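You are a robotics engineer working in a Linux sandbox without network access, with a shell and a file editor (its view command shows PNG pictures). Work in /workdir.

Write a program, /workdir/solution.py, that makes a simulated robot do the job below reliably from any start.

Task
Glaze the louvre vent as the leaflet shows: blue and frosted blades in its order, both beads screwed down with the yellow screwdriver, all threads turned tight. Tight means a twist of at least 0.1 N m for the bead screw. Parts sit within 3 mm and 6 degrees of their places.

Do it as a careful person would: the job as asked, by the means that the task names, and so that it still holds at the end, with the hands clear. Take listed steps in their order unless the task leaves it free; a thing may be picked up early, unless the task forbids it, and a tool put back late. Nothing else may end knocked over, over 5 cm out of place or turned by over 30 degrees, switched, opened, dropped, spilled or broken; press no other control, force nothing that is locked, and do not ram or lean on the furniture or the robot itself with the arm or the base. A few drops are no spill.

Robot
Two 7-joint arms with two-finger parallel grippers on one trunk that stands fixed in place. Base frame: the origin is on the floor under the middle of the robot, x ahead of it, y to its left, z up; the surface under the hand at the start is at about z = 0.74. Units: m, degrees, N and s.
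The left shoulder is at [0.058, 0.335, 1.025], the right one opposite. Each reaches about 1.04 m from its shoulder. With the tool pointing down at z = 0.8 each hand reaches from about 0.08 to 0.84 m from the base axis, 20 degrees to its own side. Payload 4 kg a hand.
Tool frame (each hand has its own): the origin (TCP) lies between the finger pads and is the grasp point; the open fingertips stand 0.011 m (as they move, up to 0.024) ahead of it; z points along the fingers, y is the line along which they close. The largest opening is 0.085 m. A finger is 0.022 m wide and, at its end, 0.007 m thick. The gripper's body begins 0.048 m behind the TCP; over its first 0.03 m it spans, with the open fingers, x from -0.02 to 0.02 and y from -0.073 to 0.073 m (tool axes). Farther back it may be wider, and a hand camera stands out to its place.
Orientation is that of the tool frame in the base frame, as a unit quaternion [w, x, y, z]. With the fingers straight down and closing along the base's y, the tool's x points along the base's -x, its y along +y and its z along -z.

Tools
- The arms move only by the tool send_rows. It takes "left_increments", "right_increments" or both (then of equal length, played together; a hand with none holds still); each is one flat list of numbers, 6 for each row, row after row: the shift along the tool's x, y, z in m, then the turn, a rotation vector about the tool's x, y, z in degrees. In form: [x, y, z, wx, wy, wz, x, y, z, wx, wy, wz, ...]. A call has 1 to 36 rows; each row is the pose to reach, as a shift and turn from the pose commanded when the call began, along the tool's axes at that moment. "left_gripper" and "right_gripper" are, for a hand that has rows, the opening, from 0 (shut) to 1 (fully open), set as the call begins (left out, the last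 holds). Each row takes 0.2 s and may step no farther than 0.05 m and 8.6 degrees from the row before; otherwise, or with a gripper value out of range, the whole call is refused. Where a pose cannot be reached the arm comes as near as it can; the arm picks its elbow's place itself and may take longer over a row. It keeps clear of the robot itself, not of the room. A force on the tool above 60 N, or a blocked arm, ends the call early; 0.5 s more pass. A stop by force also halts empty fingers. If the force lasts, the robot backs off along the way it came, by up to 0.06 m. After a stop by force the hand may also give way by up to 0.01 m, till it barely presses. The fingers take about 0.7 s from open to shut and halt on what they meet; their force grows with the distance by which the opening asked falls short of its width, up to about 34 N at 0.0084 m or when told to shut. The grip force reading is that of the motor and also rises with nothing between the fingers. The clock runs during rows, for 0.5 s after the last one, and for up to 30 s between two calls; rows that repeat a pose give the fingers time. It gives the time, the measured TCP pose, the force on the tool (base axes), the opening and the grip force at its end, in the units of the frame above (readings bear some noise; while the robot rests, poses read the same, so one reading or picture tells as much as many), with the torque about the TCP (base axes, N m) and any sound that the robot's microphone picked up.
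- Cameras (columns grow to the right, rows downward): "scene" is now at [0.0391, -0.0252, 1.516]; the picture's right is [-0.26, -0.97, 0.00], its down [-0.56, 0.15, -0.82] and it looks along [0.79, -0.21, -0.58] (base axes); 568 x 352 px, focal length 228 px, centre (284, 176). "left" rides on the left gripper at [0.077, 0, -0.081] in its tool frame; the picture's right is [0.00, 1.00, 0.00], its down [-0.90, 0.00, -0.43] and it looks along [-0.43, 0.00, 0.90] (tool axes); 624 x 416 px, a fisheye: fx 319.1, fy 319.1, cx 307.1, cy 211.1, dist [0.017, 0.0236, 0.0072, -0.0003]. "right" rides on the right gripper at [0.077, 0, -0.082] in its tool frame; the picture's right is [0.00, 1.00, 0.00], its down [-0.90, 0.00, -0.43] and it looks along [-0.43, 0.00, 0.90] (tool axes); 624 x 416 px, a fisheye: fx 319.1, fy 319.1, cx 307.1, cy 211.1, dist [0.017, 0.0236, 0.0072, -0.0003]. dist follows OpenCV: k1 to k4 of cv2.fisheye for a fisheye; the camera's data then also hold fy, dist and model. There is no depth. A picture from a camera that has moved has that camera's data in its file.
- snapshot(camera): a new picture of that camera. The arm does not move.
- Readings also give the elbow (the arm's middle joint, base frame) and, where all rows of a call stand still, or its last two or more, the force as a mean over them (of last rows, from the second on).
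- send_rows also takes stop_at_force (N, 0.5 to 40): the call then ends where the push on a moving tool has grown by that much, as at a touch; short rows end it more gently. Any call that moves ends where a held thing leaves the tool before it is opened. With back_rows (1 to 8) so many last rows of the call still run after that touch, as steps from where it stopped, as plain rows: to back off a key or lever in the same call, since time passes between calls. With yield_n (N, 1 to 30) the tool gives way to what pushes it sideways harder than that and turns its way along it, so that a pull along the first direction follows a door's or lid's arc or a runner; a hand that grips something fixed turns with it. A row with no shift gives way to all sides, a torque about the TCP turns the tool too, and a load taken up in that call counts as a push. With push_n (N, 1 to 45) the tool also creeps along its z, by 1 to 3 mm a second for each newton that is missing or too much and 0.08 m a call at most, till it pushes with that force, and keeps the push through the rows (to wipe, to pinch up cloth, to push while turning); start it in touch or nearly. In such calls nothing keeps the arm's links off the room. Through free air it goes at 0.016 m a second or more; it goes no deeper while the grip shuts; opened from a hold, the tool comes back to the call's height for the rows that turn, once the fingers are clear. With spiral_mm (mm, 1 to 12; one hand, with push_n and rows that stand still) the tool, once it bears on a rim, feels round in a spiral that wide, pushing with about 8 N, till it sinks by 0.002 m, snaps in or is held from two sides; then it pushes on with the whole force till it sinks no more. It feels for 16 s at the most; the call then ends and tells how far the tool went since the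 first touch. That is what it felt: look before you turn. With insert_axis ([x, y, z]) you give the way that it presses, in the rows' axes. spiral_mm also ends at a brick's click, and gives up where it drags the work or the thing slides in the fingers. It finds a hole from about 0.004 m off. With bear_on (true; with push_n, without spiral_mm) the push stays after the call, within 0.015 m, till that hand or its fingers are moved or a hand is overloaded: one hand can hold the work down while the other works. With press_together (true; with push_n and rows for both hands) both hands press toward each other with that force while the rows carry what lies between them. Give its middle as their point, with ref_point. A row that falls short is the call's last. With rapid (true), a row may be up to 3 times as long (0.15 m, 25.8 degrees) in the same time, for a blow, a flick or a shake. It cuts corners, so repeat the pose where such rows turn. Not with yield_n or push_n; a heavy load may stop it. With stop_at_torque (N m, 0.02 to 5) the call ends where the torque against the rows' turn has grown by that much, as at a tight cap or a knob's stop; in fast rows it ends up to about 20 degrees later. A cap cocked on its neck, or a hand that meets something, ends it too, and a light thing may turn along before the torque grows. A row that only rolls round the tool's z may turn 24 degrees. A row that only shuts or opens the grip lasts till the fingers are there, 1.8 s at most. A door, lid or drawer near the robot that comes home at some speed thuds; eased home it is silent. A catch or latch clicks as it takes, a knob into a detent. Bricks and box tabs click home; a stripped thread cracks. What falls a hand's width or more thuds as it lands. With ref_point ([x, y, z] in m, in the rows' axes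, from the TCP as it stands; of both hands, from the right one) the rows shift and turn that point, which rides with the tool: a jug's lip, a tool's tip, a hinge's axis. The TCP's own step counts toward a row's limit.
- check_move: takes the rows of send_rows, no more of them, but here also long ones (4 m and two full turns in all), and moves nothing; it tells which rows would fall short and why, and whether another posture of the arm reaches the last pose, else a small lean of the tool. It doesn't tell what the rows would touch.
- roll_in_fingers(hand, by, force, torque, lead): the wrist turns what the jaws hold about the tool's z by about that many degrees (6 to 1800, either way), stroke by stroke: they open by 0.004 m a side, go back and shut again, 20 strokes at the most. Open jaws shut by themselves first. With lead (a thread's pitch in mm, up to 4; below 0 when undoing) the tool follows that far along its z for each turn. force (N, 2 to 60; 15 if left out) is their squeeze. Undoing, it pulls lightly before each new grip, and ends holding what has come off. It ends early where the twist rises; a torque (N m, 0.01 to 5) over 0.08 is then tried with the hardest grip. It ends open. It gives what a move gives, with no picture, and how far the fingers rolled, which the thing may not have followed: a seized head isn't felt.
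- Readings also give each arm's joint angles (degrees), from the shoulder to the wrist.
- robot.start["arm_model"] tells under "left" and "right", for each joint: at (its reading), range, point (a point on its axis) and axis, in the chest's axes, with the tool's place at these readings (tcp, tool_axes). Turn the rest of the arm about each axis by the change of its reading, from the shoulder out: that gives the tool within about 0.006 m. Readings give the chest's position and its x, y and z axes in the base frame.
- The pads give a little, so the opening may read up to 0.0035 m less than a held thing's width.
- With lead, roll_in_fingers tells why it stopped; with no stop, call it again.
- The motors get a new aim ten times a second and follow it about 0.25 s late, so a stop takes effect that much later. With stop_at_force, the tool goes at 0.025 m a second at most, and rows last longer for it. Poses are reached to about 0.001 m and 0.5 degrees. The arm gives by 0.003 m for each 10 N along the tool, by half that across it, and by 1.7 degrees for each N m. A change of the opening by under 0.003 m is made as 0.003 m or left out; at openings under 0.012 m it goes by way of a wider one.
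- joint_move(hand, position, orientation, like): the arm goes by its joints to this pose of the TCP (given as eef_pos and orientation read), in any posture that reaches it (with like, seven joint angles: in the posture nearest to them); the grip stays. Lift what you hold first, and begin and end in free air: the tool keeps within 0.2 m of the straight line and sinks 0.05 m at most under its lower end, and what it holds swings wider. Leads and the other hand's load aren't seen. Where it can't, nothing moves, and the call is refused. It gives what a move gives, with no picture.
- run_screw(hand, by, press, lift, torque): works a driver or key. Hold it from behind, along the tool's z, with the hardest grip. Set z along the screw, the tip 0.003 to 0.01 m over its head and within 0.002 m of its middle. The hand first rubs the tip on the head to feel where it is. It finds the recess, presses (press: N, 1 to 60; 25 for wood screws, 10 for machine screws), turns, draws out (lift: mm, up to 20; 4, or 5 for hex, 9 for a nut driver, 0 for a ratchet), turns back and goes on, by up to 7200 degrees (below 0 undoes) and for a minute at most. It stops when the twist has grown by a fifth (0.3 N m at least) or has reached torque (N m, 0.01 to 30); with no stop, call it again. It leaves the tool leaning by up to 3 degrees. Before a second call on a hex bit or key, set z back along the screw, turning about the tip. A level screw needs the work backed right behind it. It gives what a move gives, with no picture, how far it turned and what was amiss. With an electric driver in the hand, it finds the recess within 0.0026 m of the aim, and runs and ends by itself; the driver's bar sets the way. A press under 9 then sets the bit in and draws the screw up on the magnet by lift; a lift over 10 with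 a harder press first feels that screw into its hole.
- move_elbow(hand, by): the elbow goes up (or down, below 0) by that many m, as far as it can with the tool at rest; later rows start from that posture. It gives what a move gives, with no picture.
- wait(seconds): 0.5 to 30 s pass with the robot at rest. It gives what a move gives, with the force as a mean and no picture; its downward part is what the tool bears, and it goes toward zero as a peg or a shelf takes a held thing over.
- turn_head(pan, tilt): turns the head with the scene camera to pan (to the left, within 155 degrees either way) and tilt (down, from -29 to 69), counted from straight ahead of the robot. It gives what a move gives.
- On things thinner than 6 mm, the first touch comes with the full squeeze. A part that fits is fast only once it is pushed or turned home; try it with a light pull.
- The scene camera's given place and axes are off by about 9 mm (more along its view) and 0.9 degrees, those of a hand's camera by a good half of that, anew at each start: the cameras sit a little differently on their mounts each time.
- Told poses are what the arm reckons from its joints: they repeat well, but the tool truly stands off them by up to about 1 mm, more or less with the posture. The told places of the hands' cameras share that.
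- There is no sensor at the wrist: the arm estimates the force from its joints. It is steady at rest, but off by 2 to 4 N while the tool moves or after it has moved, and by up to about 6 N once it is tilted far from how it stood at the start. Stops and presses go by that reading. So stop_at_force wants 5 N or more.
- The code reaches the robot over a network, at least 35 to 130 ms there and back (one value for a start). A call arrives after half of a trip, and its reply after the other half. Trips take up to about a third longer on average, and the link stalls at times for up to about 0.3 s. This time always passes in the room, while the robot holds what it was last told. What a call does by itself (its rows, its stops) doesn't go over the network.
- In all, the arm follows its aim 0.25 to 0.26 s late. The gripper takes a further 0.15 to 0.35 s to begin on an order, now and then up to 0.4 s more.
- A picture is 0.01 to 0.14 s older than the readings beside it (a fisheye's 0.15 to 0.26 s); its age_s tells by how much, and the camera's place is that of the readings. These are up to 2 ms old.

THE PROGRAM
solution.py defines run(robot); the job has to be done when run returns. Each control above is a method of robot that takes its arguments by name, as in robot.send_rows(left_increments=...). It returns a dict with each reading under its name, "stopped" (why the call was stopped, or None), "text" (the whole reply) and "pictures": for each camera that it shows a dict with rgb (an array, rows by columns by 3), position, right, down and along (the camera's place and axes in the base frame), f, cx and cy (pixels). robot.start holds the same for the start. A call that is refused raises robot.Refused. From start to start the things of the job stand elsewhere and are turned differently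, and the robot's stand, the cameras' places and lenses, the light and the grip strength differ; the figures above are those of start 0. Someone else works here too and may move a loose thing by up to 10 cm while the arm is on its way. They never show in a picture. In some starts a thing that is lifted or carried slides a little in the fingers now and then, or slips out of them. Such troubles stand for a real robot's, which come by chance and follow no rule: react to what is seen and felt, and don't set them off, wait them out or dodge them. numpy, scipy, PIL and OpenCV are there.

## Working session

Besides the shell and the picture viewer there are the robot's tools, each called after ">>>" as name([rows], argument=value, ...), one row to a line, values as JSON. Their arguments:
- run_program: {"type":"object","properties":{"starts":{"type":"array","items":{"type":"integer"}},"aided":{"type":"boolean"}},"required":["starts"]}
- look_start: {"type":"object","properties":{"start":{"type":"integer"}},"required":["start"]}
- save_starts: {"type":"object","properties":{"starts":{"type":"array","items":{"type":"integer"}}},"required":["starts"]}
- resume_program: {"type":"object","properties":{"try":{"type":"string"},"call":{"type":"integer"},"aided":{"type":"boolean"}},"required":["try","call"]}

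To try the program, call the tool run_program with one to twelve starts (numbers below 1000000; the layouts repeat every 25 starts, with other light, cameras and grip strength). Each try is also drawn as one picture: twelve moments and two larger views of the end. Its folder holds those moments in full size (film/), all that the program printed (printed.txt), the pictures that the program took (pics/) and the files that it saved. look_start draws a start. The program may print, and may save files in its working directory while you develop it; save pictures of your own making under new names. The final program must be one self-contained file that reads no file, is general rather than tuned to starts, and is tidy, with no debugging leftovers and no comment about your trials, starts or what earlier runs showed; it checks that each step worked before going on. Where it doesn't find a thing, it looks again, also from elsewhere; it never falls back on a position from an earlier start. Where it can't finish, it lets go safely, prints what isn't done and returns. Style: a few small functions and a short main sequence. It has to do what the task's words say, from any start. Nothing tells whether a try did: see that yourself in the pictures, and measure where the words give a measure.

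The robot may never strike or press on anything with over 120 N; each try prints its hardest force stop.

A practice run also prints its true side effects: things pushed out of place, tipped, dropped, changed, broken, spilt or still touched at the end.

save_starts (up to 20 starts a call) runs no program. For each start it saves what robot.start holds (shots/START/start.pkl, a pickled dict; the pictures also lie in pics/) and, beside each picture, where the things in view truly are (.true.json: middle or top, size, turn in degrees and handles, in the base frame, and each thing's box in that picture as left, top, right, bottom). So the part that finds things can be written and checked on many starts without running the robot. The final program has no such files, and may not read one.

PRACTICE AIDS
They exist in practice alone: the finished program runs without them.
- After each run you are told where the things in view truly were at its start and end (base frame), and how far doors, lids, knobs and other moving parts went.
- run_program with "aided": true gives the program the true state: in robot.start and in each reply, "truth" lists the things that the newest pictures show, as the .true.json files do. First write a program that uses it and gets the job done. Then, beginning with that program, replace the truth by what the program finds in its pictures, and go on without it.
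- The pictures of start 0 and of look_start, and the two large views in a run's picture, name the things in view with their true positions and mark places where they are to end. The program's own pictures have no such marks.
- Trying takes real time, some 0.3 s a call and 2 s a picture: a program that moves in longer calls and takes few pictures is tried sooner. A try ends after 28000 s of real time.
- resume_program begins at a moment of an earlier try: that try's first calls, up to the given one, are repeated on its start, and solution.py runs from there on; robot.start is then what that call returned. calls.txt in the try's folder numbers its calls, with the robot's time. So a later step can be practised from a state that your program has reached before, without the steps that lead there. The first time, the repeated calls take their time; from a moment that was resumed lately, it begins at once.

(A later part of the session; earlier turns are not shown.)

```bash
cd /workdir; ls; cat build.sh; wc -l src/*.py; cat src/a_base.py
```

```text
__pycache__
build.sh
dev
pics
runs
shots
solution.py
src
start0
tab.py
#!/bin/bash
# usage: build.sh "REPLAY value" parts...
r=$1; shift; cd /workdir/src; { cat "$@"; echo "REPLAY = $r"; cat dev_wrap.py; } > ../solution.py; python -m py_compile ../solution.py
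  208 src/a_base.py
  243 src/b_see.py
  103 src/c_blades.py
   88 src/d_beads.py
   47 src/dev_wrap.py
   21 src/t_main.py
   13 src/t_survey.py
  723 total
"""Glazes the louvre vent: six blades in the leaflet's order, two beads and two screws.

Poses are 4 x 4 matrices, in m and degrees. The job's own axes sit at the middle of the louvre
frame, on top of its stiles: x away from the robot, y to its left, z up.
"""
import itertools

import cv2
import numpy as np
from numpy.linalg import inv, norm
from scipy.optimize import least_squares
from scipy.spatial.transform import Rotation

X, Y, Z = np.eye(3)
DOWN = np.diag([1.0, -1.0, -1.0, 1.0])  # fingers down, camera on the far side
OPEN = 0.085
FINGER_CORNER = np.array([-0.011, 0, 0.0245])  # from the TCP, with the jaws nearly shut
TABLE_HEIGHT = 0.74

# The kit, in the job's axes.
BOARD_TOP, TABLE_TOP = -0.064, -0.079
STILE = 0.082  # x of each stile's middle line, with its screw hole and pins
FAR, NEAR = 1, -1  # the sides of the frame
BEAD_TOP = 0.010
SCREW_LENGTH = 0.018


class Trouble(Exception):
    """A step that could not be done."""


# ---------------------------------------------------------------- poses

def shift(x=0.0, y=0.0, z=0.0):
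    pose = np.eye(4)
    pose[:3, 3] = x, y, z
    return pose


def spin(rotvec):
    pose = np.eye(4)
    pose[:3, :3] = Rotation.from_rotvec(rotvec, degrees=True).as_matrix()
    return pose


def turn(axis, degrees):
    return spin(axis * degrees)


def place(pose):
    return pose[:3, 3]


def rotvec(pose):
    return Rotation.from_matrix(pose[:3, :3]).as_rotvec(degrees=True)


def bearing(way):
    return np.degrees(np.arctan2(way[1], way[0]))


def carry(pose, points):
    return np.asarray(points, float) @ pose[:3, :3].T + place(pose)


def raised(pose, height):
    return shift(z=height) @ pose


def slanted(pitch):
    """Fingers down, then tipped forward by pitch."""
    return turn(Y, -pitch) @ DOWN


def gaze(distance, yaw=0.0, roll=0.0, lean=0.0, dip=8.0):
    """The tool pose from which its camera sees the origin, dip degrees above the picture's middle."""
    camera = turn(Z, yaw) @ turn(X, roll) @ slanted(lean) @ shift(z=-distance) @ turn(Y, -dip)
    return camera @ turn(Y, 25.5) @ shift(-0.077, 0, 0.082)


def between(start, goal, step, swing):
    """Evenly spaced poses after start, up to goal."""
    way, twist = place(goal) - place(start), rotvec(inv(start) @ goal)
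    count = int(max(norm(way) / step, norm(twist) / swing)) + 1
    return [shift(*way * k / count) @ start @ spin(twist * k / count) for k in range(1, count + 1)]


# ---------------------------------------------------------------- arms

class Arm:
    """One arm with its camera. It counts poses from origin, which becomes the job's axes."""

    def __init__(self, robot, side):
        self.robot, self.side = robot, side
        self.sign = 1 if side == "left" else -1
        self.origin = np.eye(4)
        self.mount = np.eye(4)  # the camera's true pose in the axes of its told one
        model = robot.start["arm_model"][side]
        joints = np.array(model["point"])
        self.shoulder = joints[1] + robot.start["chest position"]
        self.links = norm(np.diff([*joints[1::2], model["tcp"]], axis=0), axis=1)
        self.read(robot.start)
        self.aim, self.opening = self.pose, OPEN

    def read(self, reply):
        get = lambda name: np.array(reply[f"{self.side}_{name}"])
        w, *xyz = get("orientation")
        self.pose = inv(self.origin) @ shift(*get("eef_pos")) @ spin(Rotation.from_quat([*xyz, w]).as_rotvec(True))
        self.gap, self.torque, self.joints = float(get("finger_gap")), get("torque"), get("joint angles")
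        return reply

    def rebase(self, frame):
        self.origin, self.shoulder = self.origin @ frame, carry(inv(frame), self.shoulder)
        self.pose, self.aim = inv(frame) @ self.pose, inv(frame) @ self.aim

    def send(self, poses, grip=None, **options):
        """Plays the poses on from the last aim. Returns why the call was stopped, if it was."""
        if grip is not None:
            self.opening, options[f"{self.side}_gripper"] = grip, grip / OPEN
        for first in range(0, len(poses), 36):
            steps = [inv(self.aim) @ pose for pose in poses[first:first + 36]]
            options[f"{self.side}_increments"] = [float(v) for s in steps for v in (*place(s), *rotvec(s))]
            stopped = self.read(self.robot.send_rows(**options))["stopped"]
            self.aim = self.pose if stopped else self.aim @ steps[-1]
            if stopped:
                return stopped

    def glide(self, *goals, step=0.045, grip=None, rest=0, **options):
        poses = [self.aim]
        for goal in goals:
            poses += between(poses[-1], goal, step, 8.4)
        return self.send(poses[1:] + poses[-1:] * rest, grip, **options)

    def go(self, *goals, **options):
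        """Moves through free air, and makes sure of arriving."""
        for _ in range(3):
            self.aim = self.pose
            stopped = self.glide(*goals, **options)
            if stopped:
                raise Trouble(stopped)
            miss, goals = inv(self.pose) @ goals[-1], goals[-1:]
            if norm(place(miss)) < 0.005 and norm(rotvec(miss)) < 2.5:
                return
            note("MISS", self.side, place(miss), rotvec(miss), self.joints)
        raise Trouble(f"the {self.side} hand cannot reach its place")

    def grip(self, width):
        self.send([self.aim], width)

    def expect(self, thing, width):
        """Makes sure that the shut jaws hold something of that width."""
        if abs(self.gap - width) > 0.0025:
            note("GAP", self.gap)
            raise Trouble(f"the {self.side} hand does not hold the {thing}")

    def look(self):
        picture = self.robot.snapshot(camera=self.side)["pictures"][self.side]
        return View(picture, self.origin, self.mount)

    def look_from(self, *goals, **options):
        self.go(*goals, rest=1, **options)
        return self.look()

    def reach(self, pose):
        """From the shoulder to the wrist, with the tool at pose."""
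        return carry(pose, [0, 0, -self.links[2]]) - self.shoulder

    def posture(self, pose, swivel):
        """Joint angles for a pose, with the elbow swung outward from the top by swivel."""
        upper, fore, _ = self.links
        wrist = self.origin[:3, :3] @ self.reach(pose)
        along = wrist / norm(wrist)
        up = Z - along * along[2]
        up = carry(turn(along, -self.sign * swivel), up / norm(up))
        ahead = (upper ** 2 - fore ** 2 + wrist @ wrist) / (2 * norm(wrist))
        elbow = ahead * along + np.sqrt(upper ** 2 - ahead ** 2) * up
        first, second = elbow / upper, (wrist - elbow) / fore
        hinge = np.cross(first, second) / norm(np.cross(first, second))
        axes = [np.column_stack([np.cross(hinge, link), hinge, link]) for link in (first, second)]
        euler = lambda matrix: Rotation.from_matrix(matrix).as_euler("ZYZ", degrees=True)
        angles = np.r_[euler(axes[0]), np.degrees(np.arccos(first @ second)),
                       euler(axes[1].T @ (self.origin @ pose)[:3, :3] * [-1, -1, 1])]
        if abs(angles[4]) > 100:
            angles[4:] = angles[4] + 180, -angles[5], angles[6] + 180
        return (angles * [-self.sign, 1, self.sign, 1, self.sign, 1, self.sign] + 180) % 360 - 180

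    def settle(self, pose, swivel):
        """Takes up a plain posture, whatever twist the arm was in."""
        goal = self.origin @ pose
        x, y, z, w = Rotation.from_matrix(goal[:3, :3]).as_quat().tolist()
        try:
            self.read(self.robot.joint_move(hand=self.side, position=place(goal).tolist(), orientation=[w, x, y, z],
                                            like=self.posture(pose, swivel).tolist()))
        except self.robot.Refused:
            self.go(pose)
        self.aim = self.pose

    def lift_elbow(self):
        self.read(self.robot.move_elbow(hand=self.side, by=0.3))
        self.aim = self.pose

    def park(self):
        """Withdraws to its own end of the board. Both elbows lean right, away from the wall."""
        rest = shift(-0.08, 0.3 * self.sign, 0.16) @ slanted(18)
        self.go(rest)
        self.settle(rest, -30 * self.sign)
```

```bash
cd /workdir; cat src/b_see.py
```

```text
# ---------------------------------------------------------------- seeing

class View:
    """One fisheye picture. Colours are logarithms, so that differences do not depend on the light."""

    def __init__(self, picture, origin, mount):
        axes = Rotation.from_matrix(np.transpose([picture["right"], picture["down"], picture["along"]]))
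        self.told = inv(origin) @ shift(*picture["position"]) @ spin(axes.as_rotvec(True))
        self.pose = self.told @ mount
        self.focus = np.array([picture["f"], picture["fy"]])
        self.centre = np.array([picture["cx"], picture["cy"]])
        self.lens = [*picture["dist"][::-1], 1.0]
        self.image = np.log(cv2.GaussianBlur(picture["rgb"].astype(np.float32), (0, 0), 0.6) + 10)

    def project(self, points):
        local = carry(inv(self.pose), points)
        radius = np.hypot(local[..., :1], local[..., 1:2]) + 1e-12
        angle = np.arctan2(radius, local[..., 2:])
        return self.centre + self.focus * local[..., :2] / radius * angle * np.polyval(self.lens, angle ** 2)

    def colour(self, points):
        """The colours at a two-dimensional array of points; NaN outside the picture."""
        pixels = self.project(points).astype(np.float32)
        return cv2.remap(self.image, pixels, None, cv2.INTER_LINEAR, borderValue=(np.nan,) * 3)

    def flatten(self, pose, xs, ys):
        """The picture laid on the x-y plane of pose."""
        x, y = np.meshgrid(xs, ys)
        return self.colour(carry(pose, np.stack([x, y, 0 * x], axis=-1)))


def redness(colour):
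    return colour[..., 0] - colour[..., 1]


def blueness(colour):
    return colour[..., 2] - colour[..., 0]


def yellowness(colour):
    return 2 * colour[..., 1] - colour[..., 0] - colour[..., 2]


def line(start, end, outward, room, pitch=0.005):
    """Outline samples (point, outward normal, room to either side) along a straight edge."""
    count = int(norm(np.subtract(end, start)) / pitch) + 1
    return [[*np.add(start, np.subtract(end, start) * (k + 0.5) / count), *outward, room] for k in range(count)]


def hole(x, y, z=0.0, radius=0.0027):
    angles = np.linspace(0, 2 * np.pi, 12, endpoint=False)
    return [[x + radius * c, y + radius * s, z, -c, -s, 0, radius] for c, s in zip(np.cos(angles), np.sin(angles))]


def rectangle(x, y, length, width, z=0.0):
    """The outline of a rectangle about (x, y); its short sides are sampled more densely."""
    (x0, x1), (y0, y1) = (x - length / 2, x + length / 2), (y - width / 2, y + width / 2)
    room = min(length, width) / 2
    along, across = np.clip([length / 14, width / 14], 0.0008, 0.005)
    return (line((x0, y0, z), (x0, y1, z), -X, room, across) + line((x1, y0, z), (x1, y1, z), X, room, across)
            + line((x0, y0, z), (x1, y0, z), -Y, room, along) + line((x0, y1, z), (x1, y1, z), Y, room, along))


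def any_edge(inside, outside):
    return np.tanh(norm(inside - outside, axis=-1) / 0.5)


def red_edge(inside, outside):
    return 0.5 * any_edge(inside, outside) + np.tanh((redness(inside) - redness(outside)) / 0.25)


def glass_edge(inside, outside):
    return np.tanh((blueness(inside) - blueness(outside)) / 0.5)


def edge_of(colour):
    """The contrast across the edge of a thing of that colour."""
    return lambda inside, outside: (0.5 * any_edge(inside, outside)
                                    + any_edge(outside, colour) - any_edge(inside, colour))


def fit(view, pose, outline, spans, contrast=any_edge, coarse=0.002, fine=0.00015):
    """Slides an outline along x, y and z and turns it about z, by up to spans, till the picture shows
    the most contrast across it. Returns the pose and that contrast."""
    outline, spans = np.array(outline), np.array(spans, float)
    points, normals, room = outline[:, :3], outline[:, 3:6], outline[:, 6:]
    pixel = norm(carry(pose, points.mean(axis=0)) - place(view.pose)) / view.focus[0]
    scale = np.array([1, 1, 2, np.degrees(1 / norm(points, axis=1).max())])
    step = coarse
    while True:
        counts = np.ceil(spans / scale / step)
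        *shifts, turns = [np.linspace(-s, s, 2 * int(n) + 1) for s, n in zip(spans, counts)]
        offsets = np.array(list(itertools.product(*shifts))) @ pose[:3, :3].T
        width = np.minimum(max(step, 1.2 * pixel), room)
        sides = points - normals * width, points + normals * width
        scores = np.array([np.nan_to_num(contrast(*[view.colour(carry(pose @ turn(Z, t), side) + offsets[:, None])
                                                    for side in sides])).mean(axis=1) for t in turns])
        which, where = np.unravel_index(np.argmax(scores), scores.shape)
        pose = shift(*offsets[where]) @ pose @ turn(Z, turns[which])
        if step <= fine:
            return pose, scores.max()
        spans, step = np.minimum(spans, scale * step * 0.99), step / 3


def cylinder(radius, top, bottom):
    angles = np.linspace(0, 2 * np.pi, 20, endpoint=False)
    return np.array([[radius * np.cos(a), radius * np.sin(a), z] for a in angles for z in (top, bottom)])


def brass(image, grain):
    """How much yellower than its surroundings each pixel is, from 0 to 1."""
    yellow = np.nan_to_num(yellowness(image))
    ground = cv2.morphologyEx(cv2.GaussianBlur(yellow, (0, 0), 0.0007 / grain), cv2.MORPH_OPEN,
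                              np.ones((int(0.008 / grain) * 2 + 1,) * 2))
    return np.clip((yellow - ground - 0.05) / 0.4, 0, 1)


def locate(views, plane, parts, turns, reach, feature=brass, hidden=(), grain=0.00025, rim=0.002):
    """Slides the silhouette of some convex parts, turned in each of the given ways, over the x-y plane
    till the feature is strongest within it and weakest on a rim round it. Returns pose and contrast.
    Hidden parts count neither way."""
    half = int((max(norm(part, axis=1).max() for part in parts) * 1.2 + 2 * rim) / grain)
    slide = int(reach / grain)
    steps = np.arange(-half - slide, half + slide + 1) * grain
    images = [np.float32(feature(view.flatten(plane, steps, steps), grain)) for view in views]
    disc = cv2.getStructuringElement(cv2.MORPH_ELLIPSE, (int(rim / grain) * 2 + 1,) * 2)

    def silhouette(view, pose, shapes):
        eye, mask = place(inv(plane) @ view.pose), np.zeros((2 * half + 1,) * 2, np.uint8)
        for points in (carry(pose, shape) for shape in shapes):
            flat = eye[:2] + (points[:, :2] - eye[:2]) * eye[2] / (eye[2] - points[:, 2:])
            cv2.fillConvexPoly(mask, cv2.convexHull(np.int32((flat / grain + half) * 8)), 1, shift=3)
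        return mask

    def scores(view, image, pose):
        inside = silhouette(view, pose, parts)
        around = cv2.dilate(inside, disc) > inside | silhouette(view, pose, hidden)
        return cv2.matchTemplate(image, np.float32(inside / inside.sum() - around / around.sum()), cv2.TM_CCORR)

    maps = np.array([np.mean([scores(*seen, pose) for seen in zip(views, images)], axis=0) for pose in turns])
    which, row, column = np.unravel_index(np.argmax(maps), maps.shape)
    return plane @ shift((column - slide) * grain, (row - slide) * grain) @ turns[which], maps.max()


# ---------------------------------------------------------------- frame and leaflet

def stile(side, top=0.0):
    return rectangle(side * STILE, 0, 0.028, 0.3, top) + 2 * hole(side * STILE, 0, top)


FRAME = stile(NEAR) + stile(FAR)


def frame_marks():
    """The frame's screw holes and stile ends, each with its outline about it."""
    for x in (-STILE, STILE):
        yield (x, 0, 0), hole(0, 0)
        for end in (-1, 1):
            sides = [line((s * 0.014, 0, 0), (s * 0.014, -end * 0.02, 0), s * X, 0.01, 0.002) for s in (-1, 1)]
            yield (x, end * 0.15, 0), sides[0] + sides[1] + line((-0.013, 0, 0), (0.013, 0, 0), end * Y, 0.01, 0.0015)


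def find_frame(arm, middle, outline=FRAME):
    for y, lean in ((-0.15, 22), (0.0, 25), (-0.35, 15)):
        below = middle @ shift(y=y)
        view = arm.look_from(below @ gaze(0.38, lean=lean), grip=OPEN)
        frame, _ = fit(view, below, outline[::3], (0.2, 0.35, 0, 20), red_edge, coarse=0.011, fine=0.004)
        frame, score = fit(view, frame, outline, (0.008, 0.008, 0.016, 2), red_edge)
        note("frame", score, place(frame), bearing(frame[:, 0]))
        if score > 0.35:
            return frame
    raise Trouble("the frame is nowhere in sight")


def calibrate(arm):
    """Finds how the hand's camera sits on its mount, and the frame's pose, from several sides."""
    sights = ((0.27, 0, 15, 15), (0.25, -20, 50, 12), (0.25, 55, 10, 25), (0.23, 45, -15, 30), (0.27, 5, 10, 48))
    views = [arm.look_from(gaze(distance, -arm.sign * yaw, -arm.sign * roll, lean), grip=OPEN)
             for distance, yaw, roll, lean in sights]
    unpack = lambda v: (shift(*v[:3] / 1000) @ spin(v[3:6]), shift(*v[6:9] / 1000) @ turn(Z, v[9]))
    doubt = np.array([6, 6, 6, 0.7, 0.7, 0.7, 20, 20, 20, 2])

    def errors(values):
        mount, frame = unpack(values)
        for view in views:
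            view.pose = view.told @ mount
        misses = [view.project(carry(frame, mark)) - pixel for view, mark, pixel in seen]
        table = carry(arm.origin @ frame, Z * TABLE_TOP)[2]
        return np.r_[np.ravel(misses) / 0.7, values / doubt, (table - TABLE_HEIGHT) / 0.002]

    values = np.zeros(10)
    for span in (0.012, 0.003):
        seen = []
        for view in views:
            frame, _ = fit(view, unpack(values)[1], FRAME, (span, span, span, 1), red_edge)
            for mark, outline in frame_marks():
                spot, score = fit(view, frame @ shift(*mark), outline, (0.003, 0.003, 0, 0), coarse=0.001)
                if score > 0.3:
                    seen.append((view, mark, view.project(place(spot))))
        if len(seen) < 12:
            raise Trouble(f"the {arm.side} camera does not see the frame clearly")
        values = least_squares(errors, values, loss="cauchy").x
        miss = np.median(np.abs(errors(values)[:-11]))
    if miss > 2:
        raise Trouble(f"the {arm.side} camera's views of the frame disagree")
    arm.mount, frame = unpack(values)
    arm.rebase(frame)
    note("calibrate", arm.side, len(seen), miss, values, place(arm.origin), bearing(arm.origin[:, 0]))


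def panel_order(image):
    """Which blades are blue, left to right, in the leaflet's view from above; None if it is not there."""
    image = cv2.blur(np.nan_to_num(image), (3, 3))
    ink = image - cv2.morphologyEx(image, cv2.MORPH_CLOSE, np.ones((131, 131)))
    dark = ink[..., 1] < -0.55
    blue, brown = dark & (blueness(ink) > 0.3), dark & (redness(ink) > 0.12)
    mask = cv2.morphologyEx(np.uint8(blue | brown), cv2.MORPH_CLOSE, np.ones((11, 3)))
    for contour in cv2.findContours(mask, cv2.RETR_LIST, cv2.CHAIN_APPROX_SIMPLE)[0]:
        hull = cv2.convexHull(contour)[:, 0]
        corners = np.float32([hull[np.argmax(hull @ way)] for way in ((-1, -1), (1, -1), (1, 1), (-1, 1))])
        if not 3000 < cv2.contourArea(corners) < 50000:
            continue
        warp = cv2.getPerspectiveTransform(corners, np.float32([(0, 0), (100, 0), (100, 50), (0, 50)]))
        panel = cv2.warpPerspective(np.float32(np.dstack([blue, brown])), warp, (100, 50))
        stripes = np.array([panel[14:36, x - 3:x + 4].mean(axis=(0, 1)) for x in (13, 28, 43, 57, 72, 87)])
        order = stripes[:, 0] > 0.5
        rails = min(panel[2:5, 10:90, 1].mean(), panel[45:48, 10:90, 1].mean())
        if rails > 0.7 and np.abs(stripes[:, 0] - order).max() < 0.25 and order.sum() == 3:
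            return order.tolist()


def read_leaflet(arm):
    for y, yaw in ((-0.25, 0), (-0.15, -25), (-0.15, 20), (-0.3, -20), (0.0, 30)):
        sheet = shift(-0.03, y, 0) @ turn(Z, yaw) @ shift(0.36, 0, 0.02)
        view = arm.look_from(sheet @ gaze(0.40, lean=55, dip=10), grip=OPEN)
        upright = sheet @ turn(Y, 15) @ turn(Z, -90) @ turn(X, -90)
        order = panel_order(view.flatten(upright, np.arange(-0.45, 0.45, 0.001), np.arange(-0.2, 0.3, 0.001)))
        note("leaflet", order)
        if order:
            return order
    raise Trouble("the leaflet cannot be read")
```

```bash
cd /workdir; cat src/c_blades.py src/d_beads.py src/t_main.py src/dev_wrap.py
```

```text
# ---------------------------------------------------------------- blades
# A blade's axes: x along it, y from its top edge to its bottom edge, z through the glass.

BLADE, BLADE_EDGE, GLASS = rectangle(0, 0, 0.15, 0.07), rectangle(0, 0, 0.15, 0.005), 0.005
PINCH = shift(y=-0.033) @ turn(X, 90) @ slanted(20)  # the tool on a blade's top edge
RACK = shift(-0.025, 0.3, 0.006)
SWAP = shift(-0.09, 0, 0.13)


def slot(number):
    return shift(0, 0.1 - 0.04 * number, -0.0297) @ turn(X, -50)


def blades_in_rack(view, blue):
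    """The top edges of that colour. Frosted blades have green edges; blue ones may glare white."""
    for y in np.linspace(-0.09, 0.09, 6):
        edge = view.flatten(RACK @ shift(y=y), np.arange(-0.066, 0.067, 0.002), np.arange(-0.004, 0.0041, 0.001))
        glass = np.percentile(blueness(edge), 15, axis=1).max()
        green = np.median(np.minimum(-redness(edge), edge[..., 1] - edge[..., 2]), axis=1).max()
        note("rack", y, blue, glass, green)
        if glass > -0.3 and (green < 0.06) == blue:
            yield RACK @ shift(y=y)


def find_blade(left, blue):
    for yaw in (0, -20, 20):
        for edge in blades_in_rack(left.look_from(RACK @ gaze(0.25, yaw, lean=3), grip=0.02), blue):
            view = left.look_from(raised(edge, 0.07) @ slanted(20))
            edge, score = fit(view, edge, BLADE_EDGE, (0.03, 0.01, 0, 3), glass_edge)
            note("edge", score, place(edge), bearing(edge[:, 0]), left.joints)
            if score > 0.4:
                return edge @ shift(z=-0.035) @ turn(X, -90)
    raise Trouble(f"no {'blue' if blue else 'frosted'} blade is in sight")


def fetch_blade(left, right, blue):
    """The left hand draws a blade from the rack and passes it to the right one, which can lean as the slots do."""
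    grasp = find_blade(left, blue) @ PINCH
    left.go(raised(grasp, 0.02))
    left.glide(grasp, step=0.01)
    left.grip(0)
    left.expect("blade", GLASS)
    right.go(SWAP @ shift(y=-0.06) @ PINCH, grip=0.03)
    left.glide(raised(grasp, 0.1), step=0.025)
    left.go(SWAP @ turn(X, 180) @ PINCH)
    left.expect("blade", GLASS)
    right.go(SWAP @ PINCH, step=0.02)
    right.grip(0)
    right.expect("blade", GLASS)
    left.grip(0.03)
    left.go(SWAP @ shift(y=0.07) @ turn(X, 180) @ PINCH)


def measure_blade(view, right, held):
    """Corrects the blade's pose in the right hand by how it stands to the frame. Also returns its colour."""
    guess = right.pose @ held @ shift(z=GLASS / 2)
    colour = np.median(view.flatten(guess, np.linspace(-0.05, 0.05, 21), np.linspace(0, 0.015, 4)), axis=(0, 1))
    face, _ = fit(view, guess, BLADE, (0.024, 0.02, 0, 12), edge_of(colour), coarse=0.003, fine=0.001)
    face, score = fit(view, face, BLADE, (0.0015, 0.0015, 0.004, 0.8), edge_of(colour), coarse=0.0007)
    frame, frame_score = fit(view, np.eye(4), FRAME, (0.004, 0.003, 0.003, 0.6), red_edge, coarse=0.001)
    slid = inv(guess) @ shift(x=-frame[0, 3]) @ face
    note("blade", score, frame_score, place(slid), bearing(slid[:, 0]), place(frame), bearing(frame[:, 0]), colour)
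    if score < 0.4 or frame_score < 0.2:
        raise Trouble("the blade and the frame cannot be made out")
    return held @ shift(*place(slid)[:2]) @ turn(Z, bearing(slid[:, 0])), colour


def slide_home(right, seat, held):
    """Pushes the blade down its slots. Returns whether it got to their end."""
    right.glide(seat @ shift(y=-0.08) @ inv(held), step=0.02)
    for _ in range(3):
        right.glide(seat @ shift(y=0.002) @ inv(held), step=0.005, stop_at_force=8)
        short = -place(inv(seat) @ right.pose @ held)[1]
        note("short", short, right.torque, right.joints)
        if not 0.003 < short < 0.055:
            break
    return short <= 0.003


def fit_blade(left, right, number, blue):
    fetch_blade(left, right, blue)
    seat, held = slot(number), inv(PINCH)
    ready = seat @ shift(y=-0.1)
    right.go(ready @ inv(held))
    left.go(shift(*place(ready)) @ gaze(0.2, roll=-60, dip=5), grip=OPEN)
    left.lift_elbow()
    for bias in (0, 0.001, -0.001, 0.002, -0.002):
        right.expect("blade", GLASS)
        held, colour = measure_blade(left.look(), right, held)
        if slide_home(right, shift(x=bias) @ seat, held):
            break
        right.glide(ready @ inv(held), step=0.02, rest=1)
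    else:
        raise Trouble(f"blade {number + 1} does not go into its slots")
    right.grip(0.014)
    right.glide(seat @ shift(y=-0.07) @ inv(held), step=0.02)
    top = line((-0.06, -0.035, GLASS / 2), (0.06, -0.035, GLASS / 2), -Y, 0.01)
    seen, score = fit(left.look(), seat, top, (0, 0.015, 0, 0), edge_of(colour))
    note("seated", score, place(inv(seat) @ seen), left.joints)
    if score < 0.3 or norm(place(inv(seat) @ seen)) > 0.004 or (blueness(colour) > 0.25) != blue:
        raise Trouble(f"blade {number + 1} does not sit as the leaflet shows")


# ---------------------------------------------------------------- beads
# A bead's axes: at the middle of its top face, x along it.

BEAD_WIDTH = 0.028
BEAD = rectangle(0, 0, 0.3, BEAD_WIDTH) + hole(-0.11, 0) + hole(0, 0) + hole(0.11, 0)
CLASP = shift(-0.0625, 0, 0.018) @ slanted(25)  # the tool on a bead


def bead_seat(side, roll=0.0):
    """The bead on its stile, or rolled toward the robot on its near edge."""
    edge = BEAD_WIDTH / 2 * np.sin(np.radians(roll))
    return shift(side * STILE, 0, edge) @ turn(Y, -roll) @ shift(z=BEAD_TOP) @ turn(Z, 90)


def find_bead(right):
    for x, y, lean in ((-0.025, -0.27, 12), (-0.05, -0.35, 25), (0.02, -0.22, 18)):
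        view = right.look_from(shift(x, y, BOARD_TOP) @ gaze(0.36, lean=lean), grip=OPEN)
        for lane in np.arange(-0.2, -0.45, -0.06):
            bead = shift(-0.025, lane, -0.048)
            bead, _ = fit(view, bead, BEAD[::3], (0.12, 0.03, 0, 24), red_edge, coarse=0.009, fine=0.003)
            bead, score = fit(view, bead, BEAD, (0.008, 0.003, 0.012, 1), red_edge)
            note("bead", lane, score, place(bead), bearing(bead[:, 0]))
            if score > 0.5:
                return bead
    raise Trouble("no bead is in sight")


def pick_bead(right):
    bead = find_bead(right)
    view = right.look_from(raised(bead @ CLASP, 0.07), grip=0.045)
    bead, score = fit(view, bead, BEAD, (0.008, 0.008, 0.004, 1.5), red_edge)
    note("bead near", score, place(bead), bearing(bead[:, 0]), right.joints)
    if score < 0.45:
        raise Trouble("the bead is no longer where it was")
    right.go(raised(bead @ CLASP, 0.025))
    right.glide(bead @ CLASP, step=0.008)
    right.grip(0)
    right.expect("bead", BEAD_WIDTH)
    right.glide(raised(bead @ CLASP, 0.13), step=0.025)


def measure_bead(right, tops):
    """Holds the bead over the frame and looks at both. Returns its pose in the hand."""
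    view = right.look_from(shift(-0.01, 0, 0.12) @ turn(Y, -20) @ turn(Z, 90) @ CLASP)
    right.expect("bead", BEAD_WIDTH)
    guess = right.pose @ inv(CLASP)
    fits = [fit(view, guess @ shift(-0.0625) @ turn(Y, pitch) @ shift(0.0625), BEAD, (0.02, 0.001, 0.005, 0), red_edge)
            for pitch in range(-12, 13, 2)]
    bead, score = max(fits, key=lambda found: found[1])
    frame, frame_score = fit(view, np.eye(4), stile(NEAR, tops[0]) + stile(FAR, tops[1]), (0.005, 0.005, 0.002, 1), red_edge)
    note("bead held", score, frame_score, place(inv(guess) @ bead), rotvec(inv(guess) @ bead), place(frame), bearing(frame[:, 0]), np.round([f[1] for f in fits], 2))
    if score < 0.3 or frame_score < 0.3:
        raise Trouble("the bead and the frame cannot be made out")
    held = inv(right.pose) @ bead
    held[1, 3] = 0
    right.rebase(frame)
    return held


def check_bead(view, side):
    """The bead's pose, if it lies flat on its pins."""
    seen, score = fit(view, bead_seat(side), BEAD, (0.008, 0.008, 0.012, 2), red_edge)
    off = inv(bead_seat(side)) @ seen
    note("bead seat", side, score, place(off), bearing(off[:, 0]))
    if score < 0.3 or norm(place(off)) > 0.0035 or abs(bearing(off[:, 0])) > 1.2:
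        raise Trouble("a bead does not lie on its pins")
    return seen


def fit_bead(right, side):
    pick_bead(right)
    held = measure_bead(right, (0, BEAD_TOP if side == NEAR else 0))
    roll = next((r for r in range(0, 30, 2) if norm(right.reach(raised(bead_seat(side, r) @ inv(held), 0.02))) < 0.72), 30)
    for dx, dy in ((0, 0), (0.0015, 0), (-0.0015, 0), (0, 0.002), (0, -0.002)):
        goal = shift(dx, dy) @ bead_seat(side, roll) @ inv(held)
        right.go(raised(goal, 0.016), step=0.03)
        right.glide(raised(goal, -0.002), step=0.003, stop_at_force=6)
        note("bead down", roll, place(right.pose) - place(goal), right.torque, right.joints)
        if right.pose[2, 3] < goal[2, 3] + 0.0025:
            break
    else:
        raise Trouble("a bead does not go onto its pins")
    right.grip(0.04)
    right.glide(right.aim @ shift(z=-0.04), step=0.02)
    check_bead(right.look_from(shift(side * STILE) @ turn(Y, -28) @ gaze(0.24, yaw=90), grip=OPEN), side)
    right.park()


def run(robot):
    left, right = Arm(robot, "left"), Arm(robot, "right")
    left.settle(shift(0.56, 0.2, 1.04) @ slanted(30), -35)
    right.settle(shift(0.56, -0.22, 1.06) @ slanted(35), 30)
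    frame = find_frame(right, shift(0.72, 0, TABLE_HEIGHT - TABLE_TOP))
    left.rebase(frame); right.rebase(frame)
    left.park()
    calibrate(right)
    order = read_leaflet(right)
    right.park()
    calibrate(left)
    left.park()
    for number, blue in enumerate(order):
        fit_blade(left, right, number, blue)
    left.park()
    right.park()
    for side in (FAR, NEAR):
        fit_bead(right, side)
    for x, y in ((-0.13, -0.13), (-0.11, -0.38)):
        right.look_from(shift(x, y, BOARD_TOP) @ gaze(0.22, lean=8), grip=OPEN)
    right.look_from(shift(0.0, -0.36, BOARD_TOP) @ gaze(0.3, lean=10), grip=OPEN)


# ---- development wrapper
import pickle, os, glob, time as _time
np.set_printoptions(precision=4, suppress=True, linewidth=220)
_LOG = open('notes.txt', 'w')
_STATE = {'t': 0}
def note(*a):
    print(f"[{_STATE['t']:.0f}|{_STATE.get('n', 0)}]", *[round(float(x), 4) if isinstance(x, (float, np.floating)) else x for x in a], file=_LOG, flush=True)
class Recorder:
    """Records replies; with REPLAY = (folder, calls) it first replays that many of an earlier try."""
    def __init__(s, robot):
        s._r, s.Refused, s.n, s.old, s.out = robot, robot.Refused, 0, [], open('record.pkl', 'wb')
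        if REPLAY:
            f = open(f'/workdir/runs/{REPLAY[0]}/record.pkl', 'rb')
            s.old = [pickle.load(f) for _ in range(REPLAY[1] + 1)]
        s.start = s._keep('start', {}, s._unpack(s.old[0][2]) if s.old else robot.start)
    def _unpack(s, r):
        if isinstance(r, str): return r
        return {**r, 'pictures': {k: {**c, 'rgb': cv2.imdecode(c['rgb'], 1)} for k, c in (r.get('pictures') or {}).items()}}
    def _keep(s, name, kw, r):
        small = r if isinstance(r, str) else {**r, 'pictures': {k: {**c, 'rgb': cv2.imencode('.png', c['rgb'])[1]} for k, c in (r.get('pictures') or {}).items()}}
        pickle.dump((name, kw, small), s.out); s.out.flush()
        if isinstance(r, str):
            note('REFUSED', name, r[:200]); raise s.Refused(r)
        _STATE['t'] = r.get('time', _STATE['t']); _STATE['n'] = s.n
        odd = [(k, str(r[k])[:160]) for k in r if not any(w in k for w in ('_', 'joint', 'chest', 'head pan', 'time', 'text', 'pictures', 'taken', 'truth', 'stopped'))]
        if odd: note('EXTRA', odd)
        if r.get('stopped'): note('STOP', r['stopped'][:110])
        return r
    def __getattr__(s, name):
        def call(**kw):
            s.n += 1
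            if s.n < len(s.old):
                assert s.old[s.n][0] == name, (s.n, s.old[s.n][0], name)
                return s._keep(name, s.old[s.n][1], s._unpack(s.old[s.n][2]))
            try: r = getattr(s._r, name)(**kw)
            except s.Refused as e: r = str(e)
            return s._keep(name, kw, r)
        return call
_run = run
def run(robot):
    t = _time.time(); note('wall', _time.strftime('%H:%M:%S'))
    try: _run(Recorder(robot))
    except Exception as e:
        import traceback; note(traceback.format_exc()); print('EXC', repr(e)[:100])
    finally: note('end', 'wall', _time.strftime('%H:%M:%S'), 'cpu', _time.process_time())
```

```bash
cd /workdir; cat dev/e5.py; cat dev/lib.py; cat dev/last.py
```

```text
LEVEL = rot(Y, -90) @ DOWN
class Bit:
    """x = tip in the tool frame, top of the screw, extra offset at the stroke's end"""
    def __init__(s, tip, head, az):
        s.x = np.r_[tip, head, 0, 0, 0]; s.az = az
        s.P = np.diag(np.array([4, 8, 8, 3, 3, 2, 1, 1, 1]) ** 2 * 1e-6)
    def update(s, arm, d, value, sigma, late):
        H = np.r_[d @ arm.R, -d, d * late]
        K = s.P @ H / (H @ s.P @ H + sigma ** 2)
        inn = value - d @ arm.p - H @ s.x
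        s.x += K * inn; s.P -= np.outer(K, H @ s.P)
        return inn
    def pose(s, a, h, press=0):
        e = s.x[:3] - [0, 0, 0.011]; e = LEVEL @ e / np.linalg.norm(e); w = np.cross(e, -Z)
        R = rot(Z, s.az + a) @ Rot.from_rotvec(w).as_matrix() @ LEVEL
        give = rot(Z, s.az + a) @ X * 0.17 + rot(Z, s.az) @ X * 0.13 + Z
        return s.x[3:6] - s.x[6:] * (48 - a) / 96 + h * Z - press * give - R @ s.x[:3], R
    def arc(s, a0, a, h, press=0, st=8.2):
        return [s.pose(b, h, press) for b in np.linspace(a0, a, int(abs(a - a0) / st) + 2)[1:]]
def run(robot):
    robot.start = robot.wait(seconds=0.5)
    L, R = Arm(robot, 'left', S0), Arm(robot, 'right', S0)
    B = np.array([0.695, -0.05, 0.755]); F = B + [0.025, 0, 0]
    hole = F + [0.082, 0, 0.074]
    bit = Bit([-0.157, -0.0013, 0.0238], hole + [0.0015, -0.002, 0.007], 21)
    W = rot(X, -70) @ rot(Y, -25) @ DOWN
    def look(name, late=0):
        c = L.snap(name); n, H, T = side_view(c, hole + [-0.005, 0, 0])
        v = hole - np.array(c['position']); d = np.cross(Z, n); up = Z + d * -v[2] / np.hypot(*v[:2])
        i = bit.update(R, n, T[0] - H[0], 0.0004, late), bit.update(R, up, T[1] - H[1], 0.001, late)
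        return f'[{name} H{H[1] * 1e3:.1f} d{(T[0] - H[0]) * 1e3:.1f},{(T[1] - H[1]) * 1e3:.1f} inn{i[0] * 1e3:.1f},{i[1] * 1e3:.1f}]', H[1]
    def note():
        t = (R.p + R.R @ bit.x[:3] - bit.x[3:6]) * 1000
        return f"({t[0]:.1f},{t[1]:.1f},{t[2]:.1f} F{R.f[2]:.0f} Tz{R.t[2]:.2f} ez{R.err()[1][2]:.2f})"
    R.send([bit.pose(48, 0.006)] * 2); print(look('y30')[0])
    L.go(hole + [-0.045, 0.075, 0.065], W, grip=0.03, hold=1); print(look('y0')[0])
    R.send(bit.arc(48, -48, 0.005) + [bit.pose(-48, 0.005)]); print(look('A', 1)[0])
    R.send(bit.arc(-48, 48, 0.005) + [bit.pose(48, 0.005)]); s, H0 = look('B'); print(s, bit.x * 1000)
    for k in range(20):
        out = f"{k} t{R.r['time']:.0f} "
        R.send([bit.pose(48, 0.002), bit.pose(48, -0.003), bit.pose(48, -0.003, 0.006)]); out += note()
        R.send(bit.arc(48, -48, -0.003, 0.006) + [bit.pose(-48, -0.003, 0.006)]); out += note()
        bit.P += np.diag(np.array([0.5, 1.5, 1.5, 0.15, 0.15, 0.3, 0.1, 0.1, 0.1]) ** 2 * 1e-6)
        R.send([bit.pose(-48, -0.003)] + [bit.pose(-48, 0.004)] * 2); out += look(f'A{k}', 1)[0]
        R.send(bit.arc(-48, 48, 0.004) + [bit.pose(48, 0.004)]); s, H = look(f'B{k}')
        print(out + s, np.round(bit.x[:6] * 1000, 1), flush=True)
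        if H0 - H > 0.0036: break
import sys, pickle, json, time; sys.path.insert(0,'/workdir/dev')
from geo import truth, board, start, save
import glob, os
for f in sorted(glob.glob('/workdir/src/[a-e]_*.py')): exec(compile(open(f).read(), f, 'exec'))
np.set_printoptions(precision=4, suppress=True, linewidth=220)
def note(*a): print(*[round(float(x), 4) if isinstance(x, (float, np.floating)) else x for x in a])
def show(im): return np.clip(np.exp(np.nan_to_num(im)) - 10, 0, 255).astype(np.uint8)
def record(run):
    f = open(f'/workdir/runs/{run}/record.pkl', 'rb'); out = []
    while True:
        try: n, kw, r = pickle.load(f)
        except EOFError: return out
        if not isinstance(r, str):
            for c in (r.get('pictures') or {}).values(): c['rgb'] = cv2.imdecode(c['rgb'], 1)
        out.append((n, kw, r))
class Done(BaseException): pass
class Replay:
    Refused = RuntimeError
    def __init__(s, run): s.rec = record(run); s.n = 0; s.start = s.rec[0][2]
    def __getattr__(s, name):
        def call(**kw):
            s.n += 1
            if s.n >= len(s.rec) or s.rec[s.n][0] != name: raise Done((s.n, name))
            if isinstance(s.rec[s.n][2], str): raise RuntimeError(s.rec[s.n][2])
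            return s.rec[s.n][2]
        return call
def tile(ims, n, name='/workdir/pics/b.png'):
    h = max(i.shape[0] for i in ims); w = max(i.shape[1] for i in ims)
    ims = [np.pad(i, ((0, h - i.shape[0]), (0, w - i.shape[1]), (0, 0))) for i in ims]
    while len(ims) % n: ims.append(ims[0] * 0)
    save(name, np.vstack([np.hstack(ims[i:i + n]) for i in range(0, len(ims), n)]))
exec(open('/workdir/dev/lib.py').read())
ims=[]
for a in sys.argv[2:]:
    run,idx=a.split(':'); rec=record(run); pics=[(i,p) for i,x in enumerate(rec) if not isinstance(x[2],str) and x[0]=='snapshot' for p in x[2]['pictures'].values()]
    for k in idx.split(','):
        k=int(k); i,p=pics[k] if k<0 else [q for q in pics if q[0]<=k][-1]
        im=p['rgb'].copy(); cv2.putText(im,f'{run} {i}',(3,14),0,0.5,(255,0,0)); ims.append(im)
tile(ims,int(sys.argv[1]))
```

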